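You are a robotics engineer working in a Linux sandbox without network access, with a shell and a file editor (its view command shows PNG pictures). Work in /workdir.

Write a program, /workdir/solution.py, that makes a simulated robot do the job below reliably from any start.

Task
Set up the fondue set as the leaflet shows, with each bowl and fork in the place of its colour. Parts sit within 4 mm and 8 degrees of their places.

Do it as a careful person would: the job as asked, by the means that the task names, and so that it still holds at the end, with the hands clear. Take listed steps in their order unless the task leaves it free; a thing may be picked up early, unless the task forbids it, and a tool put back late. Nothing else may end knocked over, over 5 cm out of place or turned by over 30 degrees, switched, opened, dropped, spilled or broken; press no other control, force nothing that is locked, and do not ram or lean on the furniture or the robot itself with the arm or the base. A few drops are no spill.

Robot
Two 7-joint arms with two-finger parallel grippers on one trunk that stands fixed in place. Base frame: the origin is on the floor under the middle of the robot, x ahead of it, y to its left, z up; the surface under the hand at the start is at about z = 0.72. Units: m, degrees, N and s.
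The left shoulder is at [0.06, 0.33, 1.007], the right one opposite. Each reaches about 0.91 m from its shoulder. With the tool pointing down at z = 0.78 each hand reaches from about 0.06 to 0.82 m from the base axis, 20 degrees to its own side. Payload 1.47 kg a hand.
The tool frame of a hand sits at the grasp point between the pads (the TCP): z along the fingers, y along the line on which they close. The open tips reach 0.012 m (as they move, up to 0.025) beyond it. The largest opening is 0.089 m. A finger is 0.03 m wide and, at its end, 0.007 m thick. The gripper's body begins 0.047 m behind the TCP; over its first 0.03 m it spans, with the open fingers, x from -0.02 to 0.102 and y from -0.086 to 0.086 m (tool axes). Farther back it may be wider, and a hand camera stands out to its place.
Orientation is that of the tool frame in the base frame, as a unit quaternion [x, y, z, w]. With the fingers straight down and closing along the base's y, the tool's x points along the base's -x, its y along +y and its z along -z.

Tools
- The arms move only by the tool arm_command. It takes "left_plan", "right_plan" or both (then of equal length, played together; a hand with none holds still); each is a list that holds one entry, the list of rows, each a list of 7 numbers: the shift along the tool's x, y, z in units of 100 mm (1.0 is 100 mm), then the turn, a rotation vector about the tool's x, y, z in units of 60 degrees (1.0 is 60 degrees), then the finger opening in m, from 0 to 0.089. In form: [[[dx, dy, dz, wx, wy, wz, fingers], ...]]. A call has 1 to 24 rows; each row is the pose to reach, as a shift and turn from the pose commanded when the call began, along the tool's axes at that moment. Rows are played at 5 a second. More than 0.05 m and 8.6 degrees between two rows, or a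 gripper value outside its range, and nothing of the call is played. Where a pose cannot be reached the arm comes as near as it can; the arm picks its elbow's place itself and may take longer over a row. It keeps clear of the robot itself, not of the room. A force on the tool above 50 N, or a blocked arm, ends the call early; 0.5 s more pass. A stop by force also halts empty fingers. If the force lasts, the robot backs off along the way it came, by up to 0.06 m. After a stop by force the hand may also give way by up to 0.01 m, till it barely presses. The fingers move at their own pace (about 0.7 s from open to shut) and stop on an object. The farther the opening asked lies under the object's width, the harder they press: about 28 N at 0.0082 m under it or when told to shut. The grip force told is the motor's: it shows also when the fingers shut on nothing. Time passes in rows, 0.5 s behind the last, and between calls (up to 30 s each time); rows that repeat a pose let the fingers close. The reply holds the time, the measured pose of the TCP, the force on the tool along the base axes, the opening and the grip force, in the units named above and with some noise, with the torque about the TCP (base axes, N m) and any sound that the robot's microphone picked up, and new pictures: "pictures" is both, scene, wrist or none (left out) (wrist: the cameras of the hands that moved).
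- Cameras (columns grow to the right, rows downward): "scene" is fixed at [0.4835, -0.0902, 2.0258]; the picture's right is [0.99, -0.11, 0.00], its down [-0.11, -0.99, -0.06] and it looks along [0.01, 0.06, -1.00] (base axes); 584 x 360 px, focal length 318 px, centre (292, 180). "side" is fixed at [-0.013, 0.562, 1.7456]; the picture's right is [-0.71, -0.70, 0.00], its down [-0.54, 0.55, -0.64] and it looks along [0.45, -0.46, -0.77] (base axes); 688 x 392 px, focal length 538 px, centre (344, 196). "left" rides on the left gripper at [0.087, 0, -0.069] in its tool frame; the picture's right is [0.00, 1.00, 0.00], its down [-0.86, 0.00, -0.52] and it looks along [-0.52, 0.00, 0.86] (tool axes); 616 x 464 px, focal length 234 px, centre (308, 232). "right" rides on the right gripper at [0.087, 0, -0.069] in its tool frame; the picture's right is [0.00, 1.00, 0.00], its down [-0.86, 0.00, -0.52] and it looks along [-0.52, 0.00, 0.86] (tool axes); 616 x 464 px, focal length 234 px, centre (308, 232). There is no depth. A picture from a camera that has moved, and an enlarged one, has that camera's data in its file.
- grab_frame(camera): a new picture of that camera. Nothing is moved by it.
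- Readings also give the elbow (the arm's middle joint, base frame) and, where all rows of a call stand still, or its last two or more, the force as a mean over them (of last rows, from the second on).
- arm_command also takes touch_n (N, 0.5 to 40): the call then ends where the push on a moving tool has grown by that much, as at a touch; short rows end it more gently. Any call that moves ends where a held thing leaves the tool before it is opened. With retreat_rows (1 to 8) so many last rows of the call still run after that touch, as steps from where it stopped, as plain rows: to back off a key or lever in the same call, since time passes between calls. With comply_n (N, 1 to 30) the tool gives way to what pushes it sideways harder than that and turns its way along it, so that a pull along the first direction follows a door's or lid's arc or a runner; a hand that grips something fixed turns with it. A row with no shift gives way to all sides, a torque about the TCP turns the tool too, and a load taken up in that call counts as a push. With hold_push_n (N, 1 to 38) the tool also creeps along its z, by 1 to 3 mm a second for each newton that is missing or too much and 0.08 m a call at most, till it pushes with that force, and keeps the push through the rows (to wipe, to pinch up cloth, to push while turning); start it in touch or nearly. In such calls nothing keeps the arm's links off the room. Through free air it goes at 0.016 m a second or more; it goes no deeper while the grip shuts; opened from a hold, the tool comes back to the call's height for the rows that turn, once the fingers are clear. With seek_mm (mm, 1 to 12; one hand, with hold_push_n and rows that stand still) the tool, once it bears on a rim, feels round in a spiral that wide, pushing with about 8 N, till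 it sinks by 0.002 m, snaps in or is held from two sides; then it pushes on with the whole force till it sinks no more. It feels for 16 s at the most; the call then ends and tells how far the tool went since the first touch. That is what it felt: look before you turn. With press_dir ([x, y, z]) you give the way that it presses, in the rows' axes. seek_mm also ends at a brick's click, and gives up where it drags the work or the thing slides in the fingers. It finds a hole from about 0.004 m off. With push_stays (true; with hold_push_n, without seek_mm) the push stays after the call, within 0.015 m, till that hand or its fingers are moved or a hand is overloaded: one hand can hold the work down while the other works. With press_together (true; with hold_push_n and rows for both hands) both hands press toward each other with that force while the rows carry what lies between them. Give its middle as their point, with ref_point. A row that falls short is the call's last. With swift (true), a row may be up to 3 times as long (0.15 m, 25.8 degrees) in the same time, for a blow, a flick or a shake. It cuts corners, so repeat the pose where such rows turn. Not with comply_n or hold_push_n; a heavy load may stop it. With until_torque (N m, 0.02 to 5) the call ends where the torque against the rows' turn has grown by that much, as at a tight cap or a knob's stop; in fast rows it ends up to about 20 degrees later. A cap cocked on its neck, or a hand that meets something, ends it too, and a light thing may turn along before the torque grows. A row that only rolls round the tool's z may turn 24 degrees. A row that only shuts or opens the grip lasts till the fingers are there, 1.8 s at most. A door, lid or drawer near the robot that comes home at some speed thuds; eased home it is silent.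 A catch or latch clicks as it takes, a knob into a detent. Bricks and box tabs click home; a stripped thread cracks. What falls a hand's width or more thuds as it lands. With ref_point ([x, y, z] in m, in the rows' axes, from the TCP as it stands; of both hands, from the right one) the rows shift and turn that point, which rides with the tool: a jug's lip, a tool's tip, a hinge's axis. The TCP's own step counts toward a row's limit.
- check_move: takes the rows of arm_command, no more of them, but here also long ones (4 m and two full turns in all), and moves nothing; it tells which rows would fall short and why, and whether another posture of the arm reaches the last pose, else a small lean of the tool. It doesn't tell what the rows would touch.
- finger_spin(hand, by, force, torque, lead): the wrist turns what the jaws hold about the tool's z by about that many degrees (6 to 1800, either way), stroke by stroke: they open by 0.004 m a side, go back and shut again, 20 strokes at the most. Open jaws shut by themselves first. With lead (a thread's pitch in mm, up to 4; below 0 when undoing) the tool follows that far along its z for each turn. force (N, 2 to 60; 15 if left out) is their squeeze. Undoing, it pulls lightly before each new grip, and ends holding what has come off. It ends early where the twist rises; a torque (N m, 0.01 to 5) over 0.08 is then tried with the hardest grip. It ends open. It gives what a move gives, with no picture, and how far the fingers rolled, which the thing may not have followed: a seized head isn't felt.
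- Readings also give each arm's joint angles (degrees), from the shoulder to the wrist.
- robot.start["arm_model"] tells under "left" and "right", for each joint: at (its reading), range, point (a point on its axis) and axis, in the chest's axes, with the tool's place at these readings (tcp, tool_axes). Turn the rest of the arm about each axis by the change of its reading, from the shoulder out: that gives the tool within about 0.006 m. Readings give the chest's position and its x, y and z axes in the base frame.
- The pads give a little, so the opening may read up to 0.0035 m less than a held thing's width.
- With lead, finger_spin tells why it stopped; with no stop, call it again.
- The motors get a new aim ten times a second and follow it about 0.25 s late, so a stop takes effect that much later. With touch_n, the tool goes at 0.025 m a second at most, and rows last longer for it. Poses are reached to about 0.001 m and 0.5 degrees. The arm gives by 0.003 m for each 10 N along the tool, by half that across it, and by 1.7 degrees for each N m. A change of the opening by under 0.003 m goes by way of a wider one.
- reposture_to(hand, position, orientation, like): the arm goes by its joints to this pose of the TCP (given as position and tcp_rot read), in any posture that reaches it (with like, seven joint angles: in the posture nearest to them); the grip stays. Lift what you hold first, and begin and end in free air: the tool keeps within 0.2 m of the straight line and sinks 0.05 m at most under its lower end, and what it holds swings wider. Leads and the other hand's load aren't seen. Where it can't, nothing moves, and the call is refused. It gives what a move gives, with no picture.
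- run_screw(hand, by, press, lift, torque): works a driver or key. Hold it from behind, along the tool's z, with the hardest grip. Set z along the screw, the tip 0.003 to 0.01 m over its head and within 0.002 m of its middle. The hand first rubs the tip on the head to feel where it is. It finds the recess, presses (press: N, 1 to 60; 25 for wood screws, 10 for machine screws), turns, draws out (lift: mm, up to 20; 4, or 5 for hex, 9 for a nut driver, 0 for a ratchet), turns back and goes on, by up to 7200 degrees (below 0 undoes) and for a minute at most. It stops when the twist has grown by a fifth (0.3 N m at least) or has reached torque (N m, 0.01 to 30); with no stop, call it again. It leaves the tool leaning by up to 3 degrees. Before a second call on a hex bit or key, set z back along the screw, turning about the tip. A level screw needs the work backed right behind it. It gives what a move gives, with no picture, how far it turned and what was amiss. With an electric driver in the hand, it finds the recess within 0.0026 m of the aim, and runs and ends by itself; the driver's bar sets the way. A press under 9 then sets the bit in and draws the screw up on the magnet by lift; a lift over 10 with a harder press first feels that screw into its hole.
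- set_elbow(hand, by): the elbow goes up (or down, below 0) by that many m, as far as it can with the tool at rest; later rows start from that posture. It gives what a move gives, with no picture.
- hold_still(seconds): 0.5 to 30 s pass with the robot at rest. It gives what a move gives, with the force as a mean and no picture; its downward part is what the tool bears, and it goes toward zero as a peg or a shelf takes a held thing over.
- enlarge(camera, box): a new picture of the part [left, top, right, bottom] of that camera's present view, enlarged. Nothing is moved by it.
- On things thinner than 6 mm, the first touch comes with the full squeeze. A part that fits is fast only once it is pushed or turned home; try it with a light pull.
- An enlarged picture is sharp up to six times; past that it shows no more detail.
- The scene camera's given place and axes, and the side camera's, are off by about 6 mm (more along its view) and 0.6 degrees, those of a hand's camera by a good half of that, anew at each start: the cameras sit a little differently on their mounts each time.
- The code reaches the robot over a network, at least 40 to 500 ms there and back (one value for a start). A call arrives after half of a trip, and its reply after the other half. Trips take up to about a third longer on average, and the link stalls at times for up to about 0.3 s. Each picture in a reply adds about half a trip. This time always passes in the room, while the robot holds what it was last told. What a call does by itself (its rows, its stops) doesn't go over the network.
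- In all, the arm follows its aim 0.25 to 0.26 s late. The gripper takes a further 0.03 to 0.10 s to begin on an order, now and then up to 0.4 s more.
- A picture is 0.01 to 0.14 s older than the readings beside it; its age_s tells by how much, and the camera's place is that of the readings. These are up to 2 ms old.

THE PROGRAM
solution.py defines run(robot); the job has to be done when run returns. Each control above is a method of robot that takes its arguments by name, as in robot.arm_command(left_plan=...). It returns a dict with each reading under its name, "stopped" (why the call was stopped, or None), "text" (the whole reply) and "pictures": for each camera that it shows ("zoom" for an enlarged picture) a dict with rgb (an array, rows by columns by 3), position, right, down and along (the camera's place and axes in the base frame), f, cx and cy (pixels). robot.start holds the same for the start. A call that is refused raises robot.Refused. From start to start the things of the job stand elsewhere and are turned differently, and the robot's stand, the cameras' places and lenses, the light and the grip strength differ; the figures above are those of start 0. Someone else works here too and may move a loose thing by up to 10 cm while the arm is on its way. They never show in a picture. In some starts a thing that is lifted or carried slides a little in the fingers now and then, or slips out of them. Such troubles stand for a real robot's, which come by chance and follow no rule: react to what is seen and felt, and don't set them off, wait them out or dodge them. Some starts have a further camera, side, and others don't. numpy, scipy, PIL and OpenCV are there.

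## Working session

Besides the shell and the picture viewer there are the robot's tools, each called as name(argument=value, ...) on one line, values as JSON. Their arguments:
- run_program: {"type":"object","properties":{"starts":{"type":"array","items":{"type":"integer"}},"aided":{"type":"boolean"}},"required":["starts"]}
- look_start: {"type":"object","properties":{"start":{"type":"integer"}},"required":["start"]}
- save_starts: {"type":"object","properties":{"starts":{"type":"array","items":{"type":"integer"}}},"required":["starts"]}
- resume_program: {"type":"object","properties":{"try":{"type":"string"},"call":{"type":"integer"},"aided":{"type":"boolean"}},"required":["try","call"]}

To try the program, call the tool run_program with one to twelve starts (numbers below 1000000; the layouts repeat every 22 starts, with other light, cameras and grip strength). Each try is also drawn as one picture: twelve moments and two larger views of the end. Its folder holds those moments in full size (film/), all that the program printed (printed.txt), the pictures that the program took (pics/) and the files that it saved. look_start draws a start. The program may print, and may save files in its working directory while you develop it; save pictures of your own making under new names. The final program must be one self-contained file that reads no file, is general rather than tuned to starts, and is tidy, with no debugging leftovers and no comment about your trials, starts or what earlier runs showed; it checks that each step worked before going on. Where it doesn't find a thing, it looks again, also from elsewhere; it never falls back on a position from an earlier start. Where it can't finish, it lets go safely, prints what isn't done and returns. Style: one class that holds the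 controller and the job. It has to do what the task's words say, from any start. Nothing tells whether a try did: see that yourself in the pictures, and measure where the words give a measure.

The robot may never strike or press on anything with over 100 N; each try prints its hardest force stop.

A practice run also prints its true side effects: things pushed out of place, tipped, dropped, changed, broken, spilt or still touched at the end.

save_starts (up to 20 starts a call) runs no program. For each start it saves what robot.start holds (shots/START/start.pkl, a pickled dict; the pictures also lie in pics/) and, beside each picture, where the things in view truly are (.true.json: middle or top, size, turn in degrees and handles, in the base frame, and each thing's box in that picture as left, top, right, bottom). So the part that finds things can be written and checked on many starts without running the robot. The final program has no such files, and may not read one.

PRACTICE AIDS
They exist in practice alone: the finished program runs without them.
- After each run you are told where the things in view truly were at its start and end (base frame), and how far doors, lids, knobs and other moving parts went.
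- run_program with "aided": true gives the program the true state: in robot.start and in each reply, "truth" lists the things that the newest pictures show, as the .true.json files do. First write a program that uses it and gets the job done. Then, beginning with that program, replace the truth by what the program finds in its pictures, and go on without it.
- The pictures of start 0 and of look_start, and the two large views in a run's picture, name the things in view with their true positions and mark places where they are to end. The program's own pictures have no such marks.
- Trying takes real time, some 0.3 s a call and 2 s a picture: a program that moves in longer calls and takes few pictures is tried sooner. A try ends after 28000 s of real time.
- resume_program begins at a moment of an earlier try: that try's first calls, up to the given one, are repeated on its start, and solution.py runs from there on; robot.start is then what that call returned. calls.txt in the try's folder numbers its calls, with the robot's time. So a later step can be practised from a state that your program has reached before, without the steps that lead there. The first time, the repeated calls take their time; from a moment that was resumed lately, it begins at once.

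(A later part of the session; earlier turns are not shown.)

```bash
cd /workdir; ls; ls dev src; wc -l src/*; cat src/a_head.py src/b_shapes.py
```

```text
__pycache__
dev
pics
runs
shots
solution.py
src
start0
dev:
base.py
build.sh
cal0.pkl
cal1.pkl
cal10.pkl
cal2.pkl
cal3.pkl
cal4.pkl
cal5.pkl
cal6.pkl
cal7.pkl
cal8.pkl
cal9.pkl
collect.py
corr0.npy
corr0R.npy
cs.py
exp_head.py
hb.py
hb2.py
held.py
kin0.py
leaf.py
leaflets.pkl
leafmosaic.py
lg.sh
lib.py
m1.py
m2.py
m3.py
m4.py
m5.py
m6.py
m7.py
mb.py
meas.py
mk.sh
mock.py
montage.py
mv.py
p1.py
refit.py
rz.py
show.py
sv.py
sv2.py
sv3.py
sv4.py
t1.py
t2.py
tab.py
things0.pkl
things1.pkl
things10.pkl
things2.pkl
things3.pkl
things4.pkl
things5.pkl
things6.pkl
things7.pkl
things8.pkl
things9.pkl
trace.py
v.py
vv.py

src:
a_head.py
b_shapes.py
c_arm.py
d_sight.py
e_plan.py
f_job.py
  241 src/a_head.py
   86 src/b_shapes.py
   62 src/c_arm.py
  332 src/d_sight.py
  212 src/e_plan.py
  594 src/f_job.py
 1527 total
"""Sets up the fondue set as its leaflet shows.

Every thing is known by its shape. The hand cameras find the things by fitting their outlines to the
edges in the pictures; grasps and paths are planned against those shapes. Each part is measured again
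before it is gripped, while it is held and after it is let go.

Poses are 4 x 4 matrices in the base frame. Shapes are written in mm, all else is in m and degrees.
"""
import contextlib
import functools
import itertools
from types import SimpleNamespace as Record

import cv2
import numpy as np
from scipy.optimize import least_squares
from scipy.spatial import Delaunay
from scipy.spatial.transform import Rotation

MM = 0.001
TABLE = 0.72
UP = np.array([0.0, 0.0, 1.0])
HANDS = ('right', 'left')
WIDEST = 0.089


# ---------------------------------------------------------------- poses

def pose(at=(0, 0, 0), axes='z', angles=0.0):
    """The pose at a point, turned by Euler angles."""
    result = np.eye(4)
    result[:3, :3] = Rotation.from_euler(axes, angles, degrees=True).as_matrix()
    result[:3, 3] = at
    return result


def nudge(change):
    """The pose made of a shift and a rotation vector in radians."""
    result = np.eye(4)
    result[:3, :3] = cv2.Rodrigues(np.array(change[3:], float))[0]
    result[:3, 3] = change[:3]
    return result


def shifted(place, by):
    result = np.array(place)
    result[..., :3, 3] += by
    return result


def apply(place, points):
    return points @ place[:3, :3].T + place[:3, 3]


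def unapply(place, points):
    return (points - place[:3, 3]) @ place[:3, :3]


def between(first, second):
    """The second pose in the axes of the first."""
    return np.linalg.inv(first) @ second


def length(vectors):
    return np.sqrt(np.einsum('...i,...i', vectors, vectors))


def unit(vectors):
    return vectors / np.maximum(length(vectors), 1e-12)[..., None]


def angle(first, second):
    return np.degrees(np.arccos(np.clip(np.einsum('...i,...i', unit(first), unit(second)), -1, 1)))


def turn_of(place):
    return np.degrees(Rotation.from_matrix(place[:3, :3]).as_rotvec())


def heading(vectors):
    return np.degrees(np.arctan2(vectors[..., 1], vectors[..., 0]))


def wrapped(degrees, period=360):
    return (degrees + period / 2) % period - period / 2


def tool_pose(coordinates):
    """Tool poses from x, y, z, the heading of the camera's side, the fingers' lean to that side and their roll."""
    coordinates = np.asarray(coordinates, float)
    result = np.zeros(coordinates.shape[:-1] + (4, 4))
    turn = Rotation.from_euler('ZYX', coordinates[..., 3:] * [1, -1, 1], degrees=True)
    result[..., :3, :3] = turn.as_matrix() * [1, -1, -1]
    result[..., :3, 3] = coordinates[..., :3]
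    result[..., 3, 3] = 1
    return result


def coordinates_of(tool):
    return np.r_[tool[:3, 3], Rotation.from_matrix(tool[:3, :3] * [1, -1, -1]).as_euler('ZYX', degrees=True) * [1, -1, 1]]


def glide(start, end, step=0.03):
    """Poses on the straight way from one pose to another, without the first."""
    turn = np.radians(turn_of(between(start, end)))
    shift = end[:3, 3] - start[:3, 3]
    count = int(max(1, np.ceil(length(shift) / step), np.ceil(np.degrees(length(turn)) / 7)))
    return [shifted(start @ nudge(np.r_[0, 0, 0, turn * part]), shift * part)
            for part in np.arange(1, count + 1) / count]


# ---------------------------------------------------------------- solids

def block(low, high, corner=0, place=np.eye(4)):
    """A box between two corners; its upright edges are rounded by corner."""
    low, high = np.minimum(low, high) * MM, np.maximum(low, high) * MM
    half = (high - low) / 2
    return Record(place=place @ pose((low + high) / 2), half=half, reach=length(half), corner=corner * MM, profile=None)


def turned(profile, place=np.eye(4)):
    """A solid of revolution about z from its (radius, height) outline, which runs outward from below."""
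    profile = np.array(profile, float) * MM
    middle = (profile[:, 1].min() + profile[:, 1].max()) / 2
    profile[:, 1] -= middle
    half = profile.max(axis=0)[[0, 0, 1]]
    cell, border = 0.2 * MM, 30 * MM
    corner = np.array([-half[0] - border, -half[2] - border])
    columns, rows = np.ceil(-2 * corner / cell).astype(int)
    inside = np.zeros((rows, columns), np.uint8)
    for side in (1, -1):
        cv2.fillPoly(inside, [np.round((profile * [side, 1] - corner) / cell).astype(np.int32)], 1)
    field = cv2.distanceTransform(1 - inside, cv2.DIST_L2, 5) - cv2.distanceTransform(inside, cv2.DIST_L2, 5)
    return Record(place=place @ pose((0, 0, middle)), half=half, reach=np.hypot(half[0], half[2]), profile=profile,
                  field=(field + 1) * cell, cell=cell, origin=corner)


def rod(radius, height, place=np.eye(4)):
    return turned([(0, 0), (radius, 0), (radius, height), (0, height)], place)


def distance_to(solid, points):
    """Signed distances of points, given in the solid's own axes."""
    if solid.profile is None:
        beyond = np.abs(points) - solid.half
        return length(np.maximum(beyond, 0)) + np.minimum(beyond.max(axis=-1), 0)
    cells = (np.stack([np.hypot(points[..., 0], points[..., 1]), points[..., 2]], -1) - solid.origin) / solid.cell
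    within = np.clip(cells, 0, np.array(solid.field.shape[::-1]) - 1)
    index = (within + 0.5).astype(int)
    return solid.field[index[..., 1], index[..., 0]] + length(cells - within) * solid.cell


def hides(solid, points, eye, margin):
    """Which of the points the solid, grown by the margin, hides from the eye; all in the solid's own axes."""
    rays = eye - points
    with np.errstate(divide='ignore', invalid='ignore'):
        low, high = (-solid.half - margin - points) / rays, (solid.half + margin - points) / rays
    enter = np.maximum(np.fmin(low, high).max(axis=1), 0)
    leave = np.minimum(np.fmax(low, high).min(axis=1), 1)
    hit = enter < leave
    if solid.profile is not None and hit.any():
        steps = np.linspace(enter[hit], leave[hit], 40, axis=1)
        hit[hit] = (distance_to(solid, points[hit, None] + steps[..., None] * rays[hit, None]) < margin).any(axis=1)
    return hit


def circle(radius, centre, spacing):
    """Points of a level circle with their tangents."""
    turns = np.linspace(0, 2 * np.pi, max(12, int(2 * np.pi * radius / spacing)), endpoint=False)
    outward = np.c_[np.cos(turns), np.sin(turns), 0 * turns]
    return outward * radius + centre, np.cross(UP, outward)


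def line(start, end, spacing):
    """Points of a line with their tangents."""
    count = int(round(length(end - start) / spacing))
    parts = (np.arange(count) + 0.5) / max(count, 1)
    return start + parts[:, None] * (end - start), np.tile(unit(end - start), (count, 1))


def edges_of(solid, eye, spacing):
    """The creases and contours of a solid as seen from the eye, as pieces of points and tangents."""
    if solid.profile is None:
        for axis, first, second in itertools.product(range(2 if solid.corner else 3), (-1, 1), (-1, 1)):
            along = np.eye(3)[axis] * (solid.half[axis] - solid.corner)
            middle = np.roll([0, first, second], axis) * solid.half
            yield line(middle - along, middle + along, spacing)
        return
    corners = solid.profile
    sides = np.roll(corners, -1, axis=0) - corners
    normals = unit(sides[:, ::-1] * [1, -1])
    for (radius, height), side, normal, earlier in zip(corners, sides, normals, np.roll(normals, 1, axis=0)):
        if radius > 0:
            points, tangents = circle(radius, UP * height, spacing)
            facing = [np.einsum('ij,ij->i', np.c_[points[:, :2] / radius * n[0], np.full(len(points), n[1])],
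                                eye - points) > 0 for n in (earlier, normal)]
            convex = earlier[0] * normal[1] - earlier[1] * normal[0] > 0
            shown = (facing[0] != facing[1]) & convex | facing[0] & facing[1] & (angle(earlier, normal) > 70)
            yield points[shown], tangents[shown]
        if normal[0] > 0.1:
            cosine = (radius - normal[1] * (eye[2] - height) / normal[0]) / max(np.hypot(*eye[:2]), 1e-9)
            for turn in np.arccos(cosine) * np.array([-1, 1]) + np.arctan2(eye[1], eye[0]) if abs(cosine) < 1 else ():
                plane = np.array([[np.cos(turn), np.sin(turn), 0], UP])
                yield line(np.array([radius, height]) @ plane, (np.array([radius, height]) + side) @ plane, spacing)


def skin_of(solid, spacing):
    """Points spread over the surface of a solid, in the axes of the thing that it belongs to."""
    if solid.profile is None:
        ticks = [np.linspace(-half, half, int(np.ceil(2 * half / spacing)) + 1) for half in solid.half]
        points = np.stack(np.meshgrid(*ticks), -1).reshape(-1, 3)
        return apply(solid.place, points[np.isclose(np.abs(points), solid.half).any(axis=1)])
    rings = [corner for start, end in zip(solid.profile[:-1], solid.profile[1:])
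             for corner in np.linspace(start, end, int(np.ceil(length(end - start) / spacing)), endpoint=False)]
    return apply(solid.place, np.vstack([circle(radius, UP * height, spacing)[0] for radius, height in rings if radius]))


def shape(*solids, holes=(), lines=(), painted=0.5, bare=-1):
    """A thing's shape: its solids, its holes' rims as (x, y, z, radius) and the lines drawn on it.

    Above the height bare, at least the painted share of what shows has the thing's colour."""
    skin = np.vstack([skin_of(solid, min(0.012, max(0.005, solid.reach / 8))) for solid in solids])
    middle, coat = (skin.min(axis=0) + skin.max(axis=0)) / 2, skin[skin[:, 2] > bare * MM]
    thickness = np.median(np.ptp(skin, axis=0))
    return Record(solids=solids, holes=np.reshape(holes, (-1, 4)) * MM, lines=np.reshape(lines, (-1, 2, 3)) * MM,
                  painted=painted, coat=coat[::len(coat) // 150 + 1], skin=skin, middle=middle,
                  reach=length(skin - middle).max(), radius=length(skin[:, :2]).max(), thickness=thickness,
                  slender=thickness < 0.02)


def placed(thing, place):
    """A copy of a thing at another pose."""
    return Record(**{**vars(thing), 'pose': place})


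def middle_of(thing):
    return apply(thing.pose, thing.shape.middle)


def skin_at(thing):
    return apply(thing.pose, thing.shape.skin)

# ---------------------------------------------------------------- the set

PLACE_COLOURS = ('red', 'yellow', 'green', 'blue')
LEG_HOLES = [(47 * np.cos(turn), 47 * np.sin(turn)) for turn in np.radians([90, 210, 330])]
BOWL_RECESSES = [(-112, -42), (-112, 42), (112, 42), (112, -42)]
RAIL_HOLES = [(-72, 105), (-24, 105), (24, 105), (72, 105)]
RACK_LEGS = [(-105, -75), (-50, -75), (5, -75)]
RACK_FORKS = [(120, -75), (120, -25), (120, 25), (120, 75)]
SHEET = pose(axes='y', angles=31)
PANELS = ([((0, -201, z), (0, 201, z)) for z in (7, 92, 179, 265)]
          + [((0, y, 92), (0, y, 265)) for y in (-100, 0)] + [((0, y, 7), (0, y, 265)) for y in (-201, 100, 201)]
          + [((0, y, 20), (0, y, 76)) for y in (-84, -168)] * 3 + [((0, -86, z), (0, -166, z)) for z in (18, 77)] * 3)


def bores(centres, height, radius):
    """The rims of chamfered holes."""
    return [(*centre, height - 1 + chamfer, radius + chamfer) for centre in centres for chamfer in (0, 1)]


SHAPES = {
    'board': shape(block((-150, -85, 0), (150, 125, 24), 20), block((-110, 93, 104), (110, 117, 118), 5),
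                   *(rod(5, 80, pose((x * MM, 0.105, 0.024))) for x in (-100, 100)),
                   holes=bores([(0, 0)], 24, 23) + bores(LEG_HOLES, 24, 6.3) + bores(BOWL_RECESSES, 24, 21)
                   + bores(RAIL_HOLES, 118, 4.6)),
    'rack': shape(block((-135, -110, 0), (145, 110, 8)), block((-125, -89, 8), (25, -61, 26), 3),
                  block((108, -99, 99), (132, 99, 112), 2),
                  *(block((108, side * 91, 8), (132, side * 99, 99)) for side in (-1, 1))),
    'tray': shape(block((-140, -130, 0), (140, 130, 8)),
                  *(block((16, y - 3, 8), (127, y + 3, 20)) for y in (89.5, 34)),
                  *(block((31, y - 3, 8), (112, y + 3, 16)) for y in (-36, -96))),
    'leaflet': shape(block((0, -210, -3), (1, 210, 297), place=SHEET), lines=apply(SHEET, np.array(PANELS))),
    'cup': shape(turned([(0, 0), (21.5, 0), (22.5, 1), (22.5, 24), (20.5, 24), (19.5, 23), (19.5, 16), (0, 16)]),
                 holes=bores([(0, 0)], 24, 19.5)),
    'tea light': shape(turned([(0, 0), (18, 0), (19, 1), (19, 15), (18, 16), (0, 16)]), holes=[(0, 0, 16, 18)]),
    'leg': shape(turned([(0, 0), (5, 0), (6, 1), (6, 67), (5, 68), (3.8, 68), (3.8, 74.3), (1.8, 76.3), (0, 76.3)]),
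                 painted=0.3),
    'ring': shape(turned([(36, 0), (59, 0), (59, 8), (37, 8), (36, 7), (36, 0)]),
                  holes=bores([(0, 0)], 8, 36) + [(*at, 8, 5) for at in LEG_HOLES]),
    'bowl': shape(turned([(0, 0), (19.5, 0), (20.5, 1), (20.5, 12), (27, 20), (28, 42.5), (24.3, 42.5), (24, 23),
                          (17, 14.5), (0, 14.5)]), holes=[(0, 0, 14.5, 17)], painted=0.4),
    'fork': shape(turned([(0, 24), (2, 24), (2, 70), (3, 70), (4.2, 72), (4.2, 86), (6.5, 86), (6.5, 153.5),
                          (4, 156), (0, 156)]), block((-3.3, -0.7, 0), (3.3, 0.7, 24)), bare=90),
    'pot': shape(turned([(0, 0), (33, 0), (34, 1), (34, 6), (39, 6), (46, 11), (55, 30), (55, 60), (51, 60), (51, 30),
                         (43, 14), (0, 14)]),
                 turned([(0, 55), (8, 55), (8, 95), (9.5, 115), (7, 118), (0, 118)], pose((0, 0, 0.041), 'x', 90)),
                 holes=[(0, 0, 14, 43)], painted=0.08),
    'lid': shape(turned([(0, 0), (49.5, 0), (50.5, 1), (50.5, 8), (56, 8), (56, 12), (35, 17), (8, 19), (8, 23),
                         (13, 27), (13, 39), (10, 42), (0, 42)]), painted=0.4),
}


# The leaflet's steps in order: each part, its colour and its seat. A seat is the thing that carries the part
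# and where the part's foot sits in it; the board's y points to its rail.
STEPS = ([('cup', 'grey', 'board', (0, 0, 12)), ('tea light', 'grey', 'cup', (0, 0, 16))]
         + [('leg', 'black', 'board', (*at, 12)) for at in LEG_HOLES] + [('ring', 'grey', 'board', (0, 0, 80))]
         + [('bowl', colour, 'board', (*at, 12)) for colour, at in zip(PLACE_COLOURS, BOWL_RECESSES)][::-1]
         + [('fork', colour, 'board', (*at, 32)) for colour, at in zip(PLACE_COLOURS, RAIL_HOLES)][::-1]
         + [('pot', 'red', 'ring', (0, 0, 2)), ('lid', 'red', 'pot', (0, 0, 52))])
RACK_SEATS = {'leg': [(*at, 10) for at in RACK_LEGS], 'fork': [(*at, 26) for at in RACK_FORKS]}
FLAT_SPOTS = {'rack': [(x, y, 8) for x in (-70, 0) for y in (0, 55)], 'tray': [(-70, y, 8) for y in (-65, 0, 65)]}


def grip(width, low, high, radius=0, cost=0.0, lying=False):
    """A way to hold a part: across its axis, or on its wall at a radius, with the pads between two heights.

    Some serve only to move a part that lies on its side."""
    return Record(width=width * MM, low=low * MM, high=high * MM, radius=radius * MM, cost=cost, lying=lying)


def kind(depth, period, cover, *grips):
    """A kind of part: how deep it sinks into its seat, after which turn it looks the same (0 if it is round),
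    which later part covers it, and its grips."""
    return Record(depth=depth * MM, period=period, cover=cover, grips=grips)


KINDS = {
    'cup': kind(12, 0, 'tea light', grip(45, 13.5, 24)),
    'tea light': kind(8, 0, 'ring', grip(38, 8.5, 16)),
    'leg': kind(12, 0, 'ring', grip(12, 40, 68), grip(12, 22, 55, lying=True), grip(12, -12, 21, lying=True)),
    'ring': kind(8, 120, 'pot', grip(25, -1, 8, 46.5)),
    'bowl': kind(12, 0, None, grip(55.5, 23, 42), grip(9, 28, 42, 22.3, cost=1.5)),
    'fork': kind(86, 180, None, grip(13, 120, 154), grip(13, 80, 113, lying=True), grip(4, 34, 67, cost=3, lying=True)),
    'pot': kind(6, 360, 'lid', grip(6, 36, 60, 51.7)),
    'lid': kind(8, 0, None, grip(26, 23, 39)),
}
```

```bash
cd /workdir; cat src/c_arm.py src/e_plan.py
```

```text
# ---------------------------------------------------------------- the robot's build

UPPER_ARM, FOREARM, WRIST = (0.0525, 0.293), (0.0775, 0.3425), (0.076, 0.247)
PAD_WIDTH = 0.033
PALM = (block((-24, -53, -47), (31, 53, -85)), block((-34, -51, -85), (37, 51, -152)),
        block((-57, -17, -83), (-30, 17, -118)), rod(40, 150, pose((0, 0, -0.30))))
CAMERA_MOUNT = (block((-13, -13, -13), (13, 13, 13), place=pose((0.094, 0, -0.083), 'y', -31)),
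                block((-36, -4, -4), (36, 4, 4), place=pose((0.064, 0, -0.104), 'y', -33)))
PALM_SKIN = np.vstack([skin_of(solid, 0.012) for solid in PALM + CAMERA_MOUNT])


def fingertip(opening):
    """How far the fingertips reach beyond the TCP."""
    return 0.012 - 0.042 + np.sqrt(0.055 ** 2 - (0.0355 - (WIDEST - opening) / 2) ** 2)


@functools.lru_cache(maxsize=None)
def fingers(opening_mm):
    """The solids and the skin of both fingers with their links, in the tool's axes."""
    face, tip, knuckle = opening_mm / 2, fingertip(opening_mm * MM) / MM, 55 + 0.38 * opening_mm
    solids = []
    for side in (-1, 1):
        solids += [block((-16.5, side * face, tip), (16.5, side * (face + 7), tip - 41)),
                   block((-9, side * (face + 7), tip - 8), (9, side * (face + 14), tip - 41)),
                   block((-16, side * (face + 2), tip - 41), (16, side * (face + 20), -47)),
                   block((-8, side * (face + 20), tip - 46), (8, side * (face + 34), -60)),
                   block((-8, side * (face + 20), tip - 56), (8, side * knuckle, -85))]
    return solids, np.vstack([skin_of(solid, 0.008) for solid in solids])


def arm_posture(shoulder, tools):
    """The joint angles, wrist, elbow and stretch of an arm that reaches the tool poses with its elbow on top."""
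    upper, fore = np.hypot(*UPPER_ARM), np.hypot(*FOREARM)
    along, flange = tools[:, :3, 2], tools[:, :3, 3] - WRIST[1] * tools[:, :3, 2] - shoulder
    forearm = unit((tools[:, :3, 3] - shoulder) * [1, 1, 0])
    for _ in range(6):
        wrist = flange + WRIST[0] * np.cross(unit(np.cross(forearm, along)), along)
        stretch = length(wrist)
        bend = np.arccos(np.clip((stretch ** 2 - upper ** 2 - fore ** 2) / (2 * upper * fore), -1, 1))
        swing = np.arctan2(wrist[:, 1], wrist[:, 0])
        rise = (np.arctan2(np.hypot(wrist[:, 0], wrist[:, 1]), wrist[:, 2])
                - np.arctan2(fore * np.sin(bend), upper + fore * np.cos(bend)))
        slope = rise + bend + np.arctan2(*FOREARM)
        forearm = np.c_[np.cos(swing) * np.sin(slope), np.sin(swing) * np.sin(slope), np.cos(slope)]
    hand = Rotation.from_euler('ZY', np.c_[swing, slope]).as_matrix().transpose(0, 2, 1) @ tools[:, :3, :3] * [-1, -1, 1]
    lift = rise - np.arctan2(*UPPER_ARM)
    joints = np.degrees(np.c_[swing, lift, 0 * swing, slope - lift, np.arctan2(hand[:, 1, 2], hand[:, 0, 2]),
                              np.arccos(np.clip(hand[:, 2, 2], -1, 1)), np.arctan2(hand[:, 2, 1], -hand[:, 2, 0])])
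    if shoulder[1] > 0:
        joints[:, ::2] *= -1
    elbow = upper * np.c_[np.cos(swing) * np.sin(rise), np.sin(swing) * np.sin(rise), np.cos(rise)]
    return Record(joints=joints, wrist=wrist + shoulder, elbow=elbow + shoulder, stretch=stretch)


def strain(posture, spare=0.0):
    """How near postures are to the arm's limits: 0 when at ease, infinite beyond them."""
    joints = np.abs(posture.joints)
    near = np.maximum(0, [(posture.stretch - 0.59) / 0.052, (joints[:, 3] - 155) / 17, (joints[:, 4] - 50) / 50,
                          (35 - joints[:, 5]) / 22, (joints[:, 5] - 130) / 30, (joints[:, 6] - 110) / 45])
    return np.where(near.max(axis=0) > 1 + spare, np.inf, (near ** 2).sum(axis=0))



# ---------------------------------------------------------------- planning

ROOM = 0.014    # how much wider than a part the fingers open around it
HOVER = 0.025   # how high over its seat a part is measured before it is set in
BALL = unit(np.array([way for way in itertools.product((-1, 0, 1), repeat=3) if any(way)], float))


def grasp_at(place, width, contact, cost):
    """A way to hold a part: the tool's pose in the part's axes, and the middle of the pads' touch in the tool's."""
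    return Record(place=place, width=width, opening=min(width + ROOM, WIDEST), contact=contact, cost=cost)


@functools.lru_cache(maxsize=None)
def grasps_of_kind(name, lying):
    """The ways to hold a kind of part, but for the swing about its axis. A short one that lies is also held end to end."""
    grasps, span = [], np.ptp(SHAPES[name].skin[:, 2])
    options = [option for option in KINDS[name].grips if lying or not option.lying]
    for option, lean in itertools.product(options, range(-170, 181, 10)):
        pad = np.stack(np.meshgrid(np.linspace(-0.5, 0.5, 34) * PAD_WIDTH, 0, fingertip(option.width) - np.arange(31) * MM),
                       -1).reshape(-1, 3)
        leaned = apply(tool_pose([0, 0, 0, 0, lean, 0]), pad)
        rise = option.low - leaned[:, 2].min() if abs(lean) <= 90 else option.high - leaned[:, 2].max()
        touching = (leaned[:, 2] + rise < option.high) & (leaned[:, 2] + rise > max(option.low, 0))
        hidden = 38 < lean < 65 and SHAPES[name].slender
        for side in (1, -1) if option.radius else (0,):
            place = tool_pose([-leaned[touching, 0].mean(), side * option.radius, rise, 0, lean, 0])
            grasps.append(grasp_at(place, option.width, pad[touching].mean(axis=0), option.cost + 0.7 * hidden))
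    if lying and SHAPES[name].slender and span < WIDEST - 0.01:
        for side, across in itertools.product((1, -1), (0, -0.013, 0.013)):
            contact = np.array([across, 0, fingertip(span) - 0.005])
            grasps.append(grasp_at(pose(span / 2 * UP, 'x', 90 * side) @ pose(-contact), span, contact, 1 + 50 * abs(across)))
    return grasps


def grasps_of(part):
    """The ways to hold a part as it stands or lies."""
    grasps, up = [], part.pose[2, :3]
    swings = np.array([pose(angles=heading(up) + swing) for swing in range(0, 360, 10)])
    floor = skin_at(part)[:, 2].min() + 0.5 * MM if up[2] < 0.9 else 0
    for grasp in grasps_of_kind(part.kind, abs(up[2]) < 0.7):
        for place in swings @ grasp.place:
            slant, steep = up @ place[:3, 1], -up @ place[:3, 2]
            if abs(slant) < 0.4 and steep > 0.3:
                sunk = max(0, floor - apply(part.pose @ place, fingers(round(grasp.width / MM))[1])[:, 2].min())
                grasps.append(grasp_at(shifted(place, up * sunk), grasp.width, grasp.contact,
                                       grasp.cost + 2 * (1 - steep) + 8 * slant ** 2))
    return grasps


def twisted(grasp, degrees):
    """The tool's pose in the part's axes if the part has turned between the pads."""
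    return grasp.place @ pose(grasp.contact, 'y', degrees) @ pose(-grasp.contact)


def way_in(tool):
    """The most nearly upward direction in which open fingers come off what is between them."""
    return unit(UP - tool[2, 1] * tool[:3, 1])


def arm_skin(shoulder, tools, opening, load=np.zeros((0, 3))):
    """Points on the hand, wrist and forearm, and on the load, for each of the tool's poses."""
    skin = np.vstack([fingers(round(opening / MM))[1], PALM_SKIN, load])
    posture = arm_posture(shoulder, tools)
    joints = [posture.wrist + part * (posture.elbow - posture.wrist) for part in (0, 0.25, 0.5)]
    joints.append(tools[:, :3, 3] - WRIST[1] * tools[:, :3, 2])
    return np.concatenate([skin @ tools[:, :3, :3].transpose(0, 2, 1) + tools[:, None, :3, 3]]
                          + [joint[:, None] + 0.06 * BALL for joint in joints], axis=1)


def free_room(points, things, limit):
    """The least distance from the points to the table and the things, up to the limit."""
    columns = np.ascontiguousarray(points.reshape(-1, 3).T)
    low, high = columns.min(axis=1, initial=np.inf), columns.max(axis=1, initial=-np.inf)
    limit = min(limit, low[2] - TABLE)
    for thing, solid in ((thing, solid) for thing in things for solid in thing.shape.solids):
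        place = thing.pose @ solid.place
        centre, half = place[:3, 3], np.abs(place[:3, :3]) @ solid.half + max(limit, 0)
        if (centre - half < high).all() and (centre + half > low).all():
            near = columns
            for axis in (2, 0, 1):
                near = near.compress(np.abs(near[axis] - centre[axis]) < half[axis], axis=1)
            limit = distance_to(solid, unapply(place, near.T)).min(initial=limit)
    return limit


def crowding(shoulder, tool, opening, things):
    """The cost of coming down on a part with the tool, by how close the hand comes to the things."""
    heights = np.array([0, 0.012, 0.025, 0.045, 0.07, 0.1])
    points = arm_skin(shoulder, shifted(np.tile(tool, (6, 1, 1)), heights[:, None] * way_in(tool)), opening)
    tips = points[0, :len(fingers(round(opening / MM))[1])]
    tips[:, 2] = np.maximum(tips[:, 2], tips[:, 2].min() + 7 * MM)
    tight = free_room(tips, things, 0.006)
    wide = free_room(points[:, len(tips):], things, 0.015) if tight > 0.002 else 0
    tight = free_room(points[1:, :len(tips)], things, tight) if wide > 0.003 else 0
    return ((0.006 - tight) / 0.003) ** 2 + ((0.015 - wide) / 0.009) ** 2 if tight > 0.002 else np.inf


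def effort(shoulder, tools, rise):
    """The strain of working at each of the tool's poses and at a height above it."""
    costs = [strain(arm_posture(shoulder, shifted(tools, UP * height))) for height in (-0.005, rise)]
    return np.maximum(*costs) + 0.6 * (1 + tools[:, 2, 2])


def best_move(part, goals, shoulders, others, spoilt, limit=np.inf, held=None):
    """The cheapest hand, grasp and goal by which the part goes to one of the goals in a single move.

    The first of the shoulders' hands is preferred, and tool poses that went wrong earlier are avoided."""
    grasps = [held] if held else grasps_of(part)
    places = np.array([grasp.place for grasp in grasps]).reshape(-1, 4, 4)
    rise = 2 * HOVER + max(goals[0].depth, KINDS[part.kind].depth if part.base else 0)
    best, known = None, {}

    def surcharge(hand, tool, opening, obstacles):
        key = hand, opening, len(obstacles), (np.round(tool * 500) + 0.0).tobytes()
        if key not in known:
            known[key] = crowding(shoulders[hand], tool, opening, obstacles) + sum(
                3 for earlier in spoilt if length(earlier[:3, 3] - tool[:3, 3]) < 0.02
                and length(turn_of(between(earlier, tool))) < 25)
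        return known[key]

    for rank, (hand, shoulder) in enumerate(shoulders.items() if grasps else ()):
        picks = part.pose @ places
        puts = np.array([goal.pose for goal in goals])[:, None] @ places
        costs = (effort(shoulder, puts.reshape(-1, 4, 4), rise).reshape(len(goals), -1)
                 + (0 if held else effort(shoulder, picks, rise)) + [grasp.cost for grasp in grasps]
                 + angle(picks[:, :3, 0], puts[..., :3, 0]) / 400 + 0.3 * rank)
        for goal, index in zip(*np.unravel_index(np.argsort(costs, axis=None), costs.shape)):
            cost, opening = costs[goal, index], grasps[index].opening
            if cost >= 0.85 * limit - 0.05:
                break
            cost += 0 if held else surcharge(hand, picks[index], opening, others + [part])
            if cost < limit:
                cost += surcharge(hand, puts[goal, index], opening, others)
            if cost < limit:
                best, limit = Record(hand=hand, grasp=grasps[index], goal=goals[goal], cost=cost), cost
    return best


def path_through(shoulder, corners, step):
    """Tool poses along corners given as coordinates whose swing is counted from the arm's own direction."""
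    pieces = [np.linspace(start, end, 1 + int(max(1, np.ceil(length((end - start)[:3]) / step),
                                                  np.ceil((length((end - start)[3:]) + 200 * length((end - start)[:2]))
                                                          / (200 * step)))))[1:]
              for start, end in zip(corners[:-1], corners[1:])]
    coordinates = np.vstack(pieces)
    coordinates[:, 3] += heading(coordinates[:, :3] - shoulder)
    return tool_pose(coordinates)


def clear_path(shoulder, start, end, opening, load, things, step):
    """A short and low way between two poses of the tool on which the arm and its load touch nothing.

    Only near an end that is tight may the way be as tight. The narrower it is, the shorter are its steps."""
    ends = np.array([coordinates_of(start), coordinates_of(end)])
    ends[:, 3] = wrapped(ends[:, 3] - heading(ends[:, :3] - shoulder))
    inward = np.c_[unit((shoulder - ends[:, :3]) * [1, 1, 0]), np.zeros((2, 3))]
    routes = [ends]
    for height, pull, drawn in itertools.product(np.arange(0.78, 1.13, 0.025), (0, 0.04, 0.1), (0, 0.1, 0.2)):
        tops = ends + pull * inward
        tops[:, 2] = np.maximum(ends[:, 2], height)
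        middle = tops.mean(axis=0) + drawn * inward.mean(axis=0)
        for bend in (0, 0.5):
            middle[4] += bend * (15 - middle[4])
            routes.append(np.array([ends[0], tops[0], middle, tops[1], ends[1]]))
    routes.sort(key=lambda route: length(np.diff(route[:, :3], axis=0)).sum() + np.abs(np.diff(route[:, 4])).sum() / 900)
    end_skins = arm_skin(shoulder, np.array([start, end]), opening, load)
    end_rooms = np.array([free_room(skin, things, 0.02) for skin in end_skins])
    for margin, spare in ((0.015, 0.0), (0.008, 0.1), (0.004, 0.2)):
        for route in routes:
            tools = path_through(shoulder, route, 0.012)
            if np.isfinite(strain(arm_posture(shoulder, tools), spare)).all():
                skins = arm_skin(shoulder, tools, opening, load)
                needs = (end_rooms - 1.5 * MM + 0.2 * length(skins[:, None, ::20] - end_skins[:, ::20]).mean(axis=2)).min(axis=1)
                if free_room(skins[needs >= margin], things, margin) >= margin and all(
                        free_room(skin, things, need) >= need for skin, need in zip(skins, needs) if need < margin):
                    return path_through(shoulder, route, min(step, 2.5 * margin))
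    return None


def resting(thing, tilt, turn, height):
    """The pose in which a thing, tilted and turned, rests at a height with its coloured part over the origin."""
    place = pose(axes='xz', angles=(tilt, turn))
    return shifted(place, np.r_[-apply(place, thing.shape.coat)[:, :2].mean(axis=0),
                                height - apply(place, thing.shape.skin)[:, 2].min()])


def stances_of(thing):
    """The ways in which a thing can stand on the table or the tray. The leaflet faces the robot."""
    if thing.kind not in KINDS:
        return [resting(thing, 0, turn, TABLE) for turn in (range(-45, 45, 2) if thing.kind == 'leaflet' else range(0, 360, 4))]
    return [resting(thing, 0, turn, TABLE + (0.016 if thing.kind == 'ring' else 0.004))
            for turn in range(0, KINDS[thing.kind].period or 1, 10)]


def falls_of(part):
    """The ways in which a part may lie after a fall, on the table or on the board."""
    if part.shape.slender:
        turns = [(90, turn) for turn in range(0, 360, 6)]
    else:
        turns = [(tilt, turn) for tilt in range(0, 181, 30)
                 for turn in np.linspace(0, 360, 1 + int(15 * np.sin(np.radians(tilt))), endpoint=False)]
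    return [resting(part, tilt, turn, TABLE + height) for tilt, turn in turns for height in (0.003, 0.024)]


def misplacement(part, place):
    """How far (m) a part is from a pose, and by how many degrees it is tilted and spun."""
    change, period = between(place, part.pose), KINDS[part.kind].period
    on_axis = part.shape.middle * UP
    return (length(apply(change, on_axis) - on_axis), angle(change[:3, 2], UP),
            abs(wrapped(heading(change[:3, 0]), period)) if period else 0)
```

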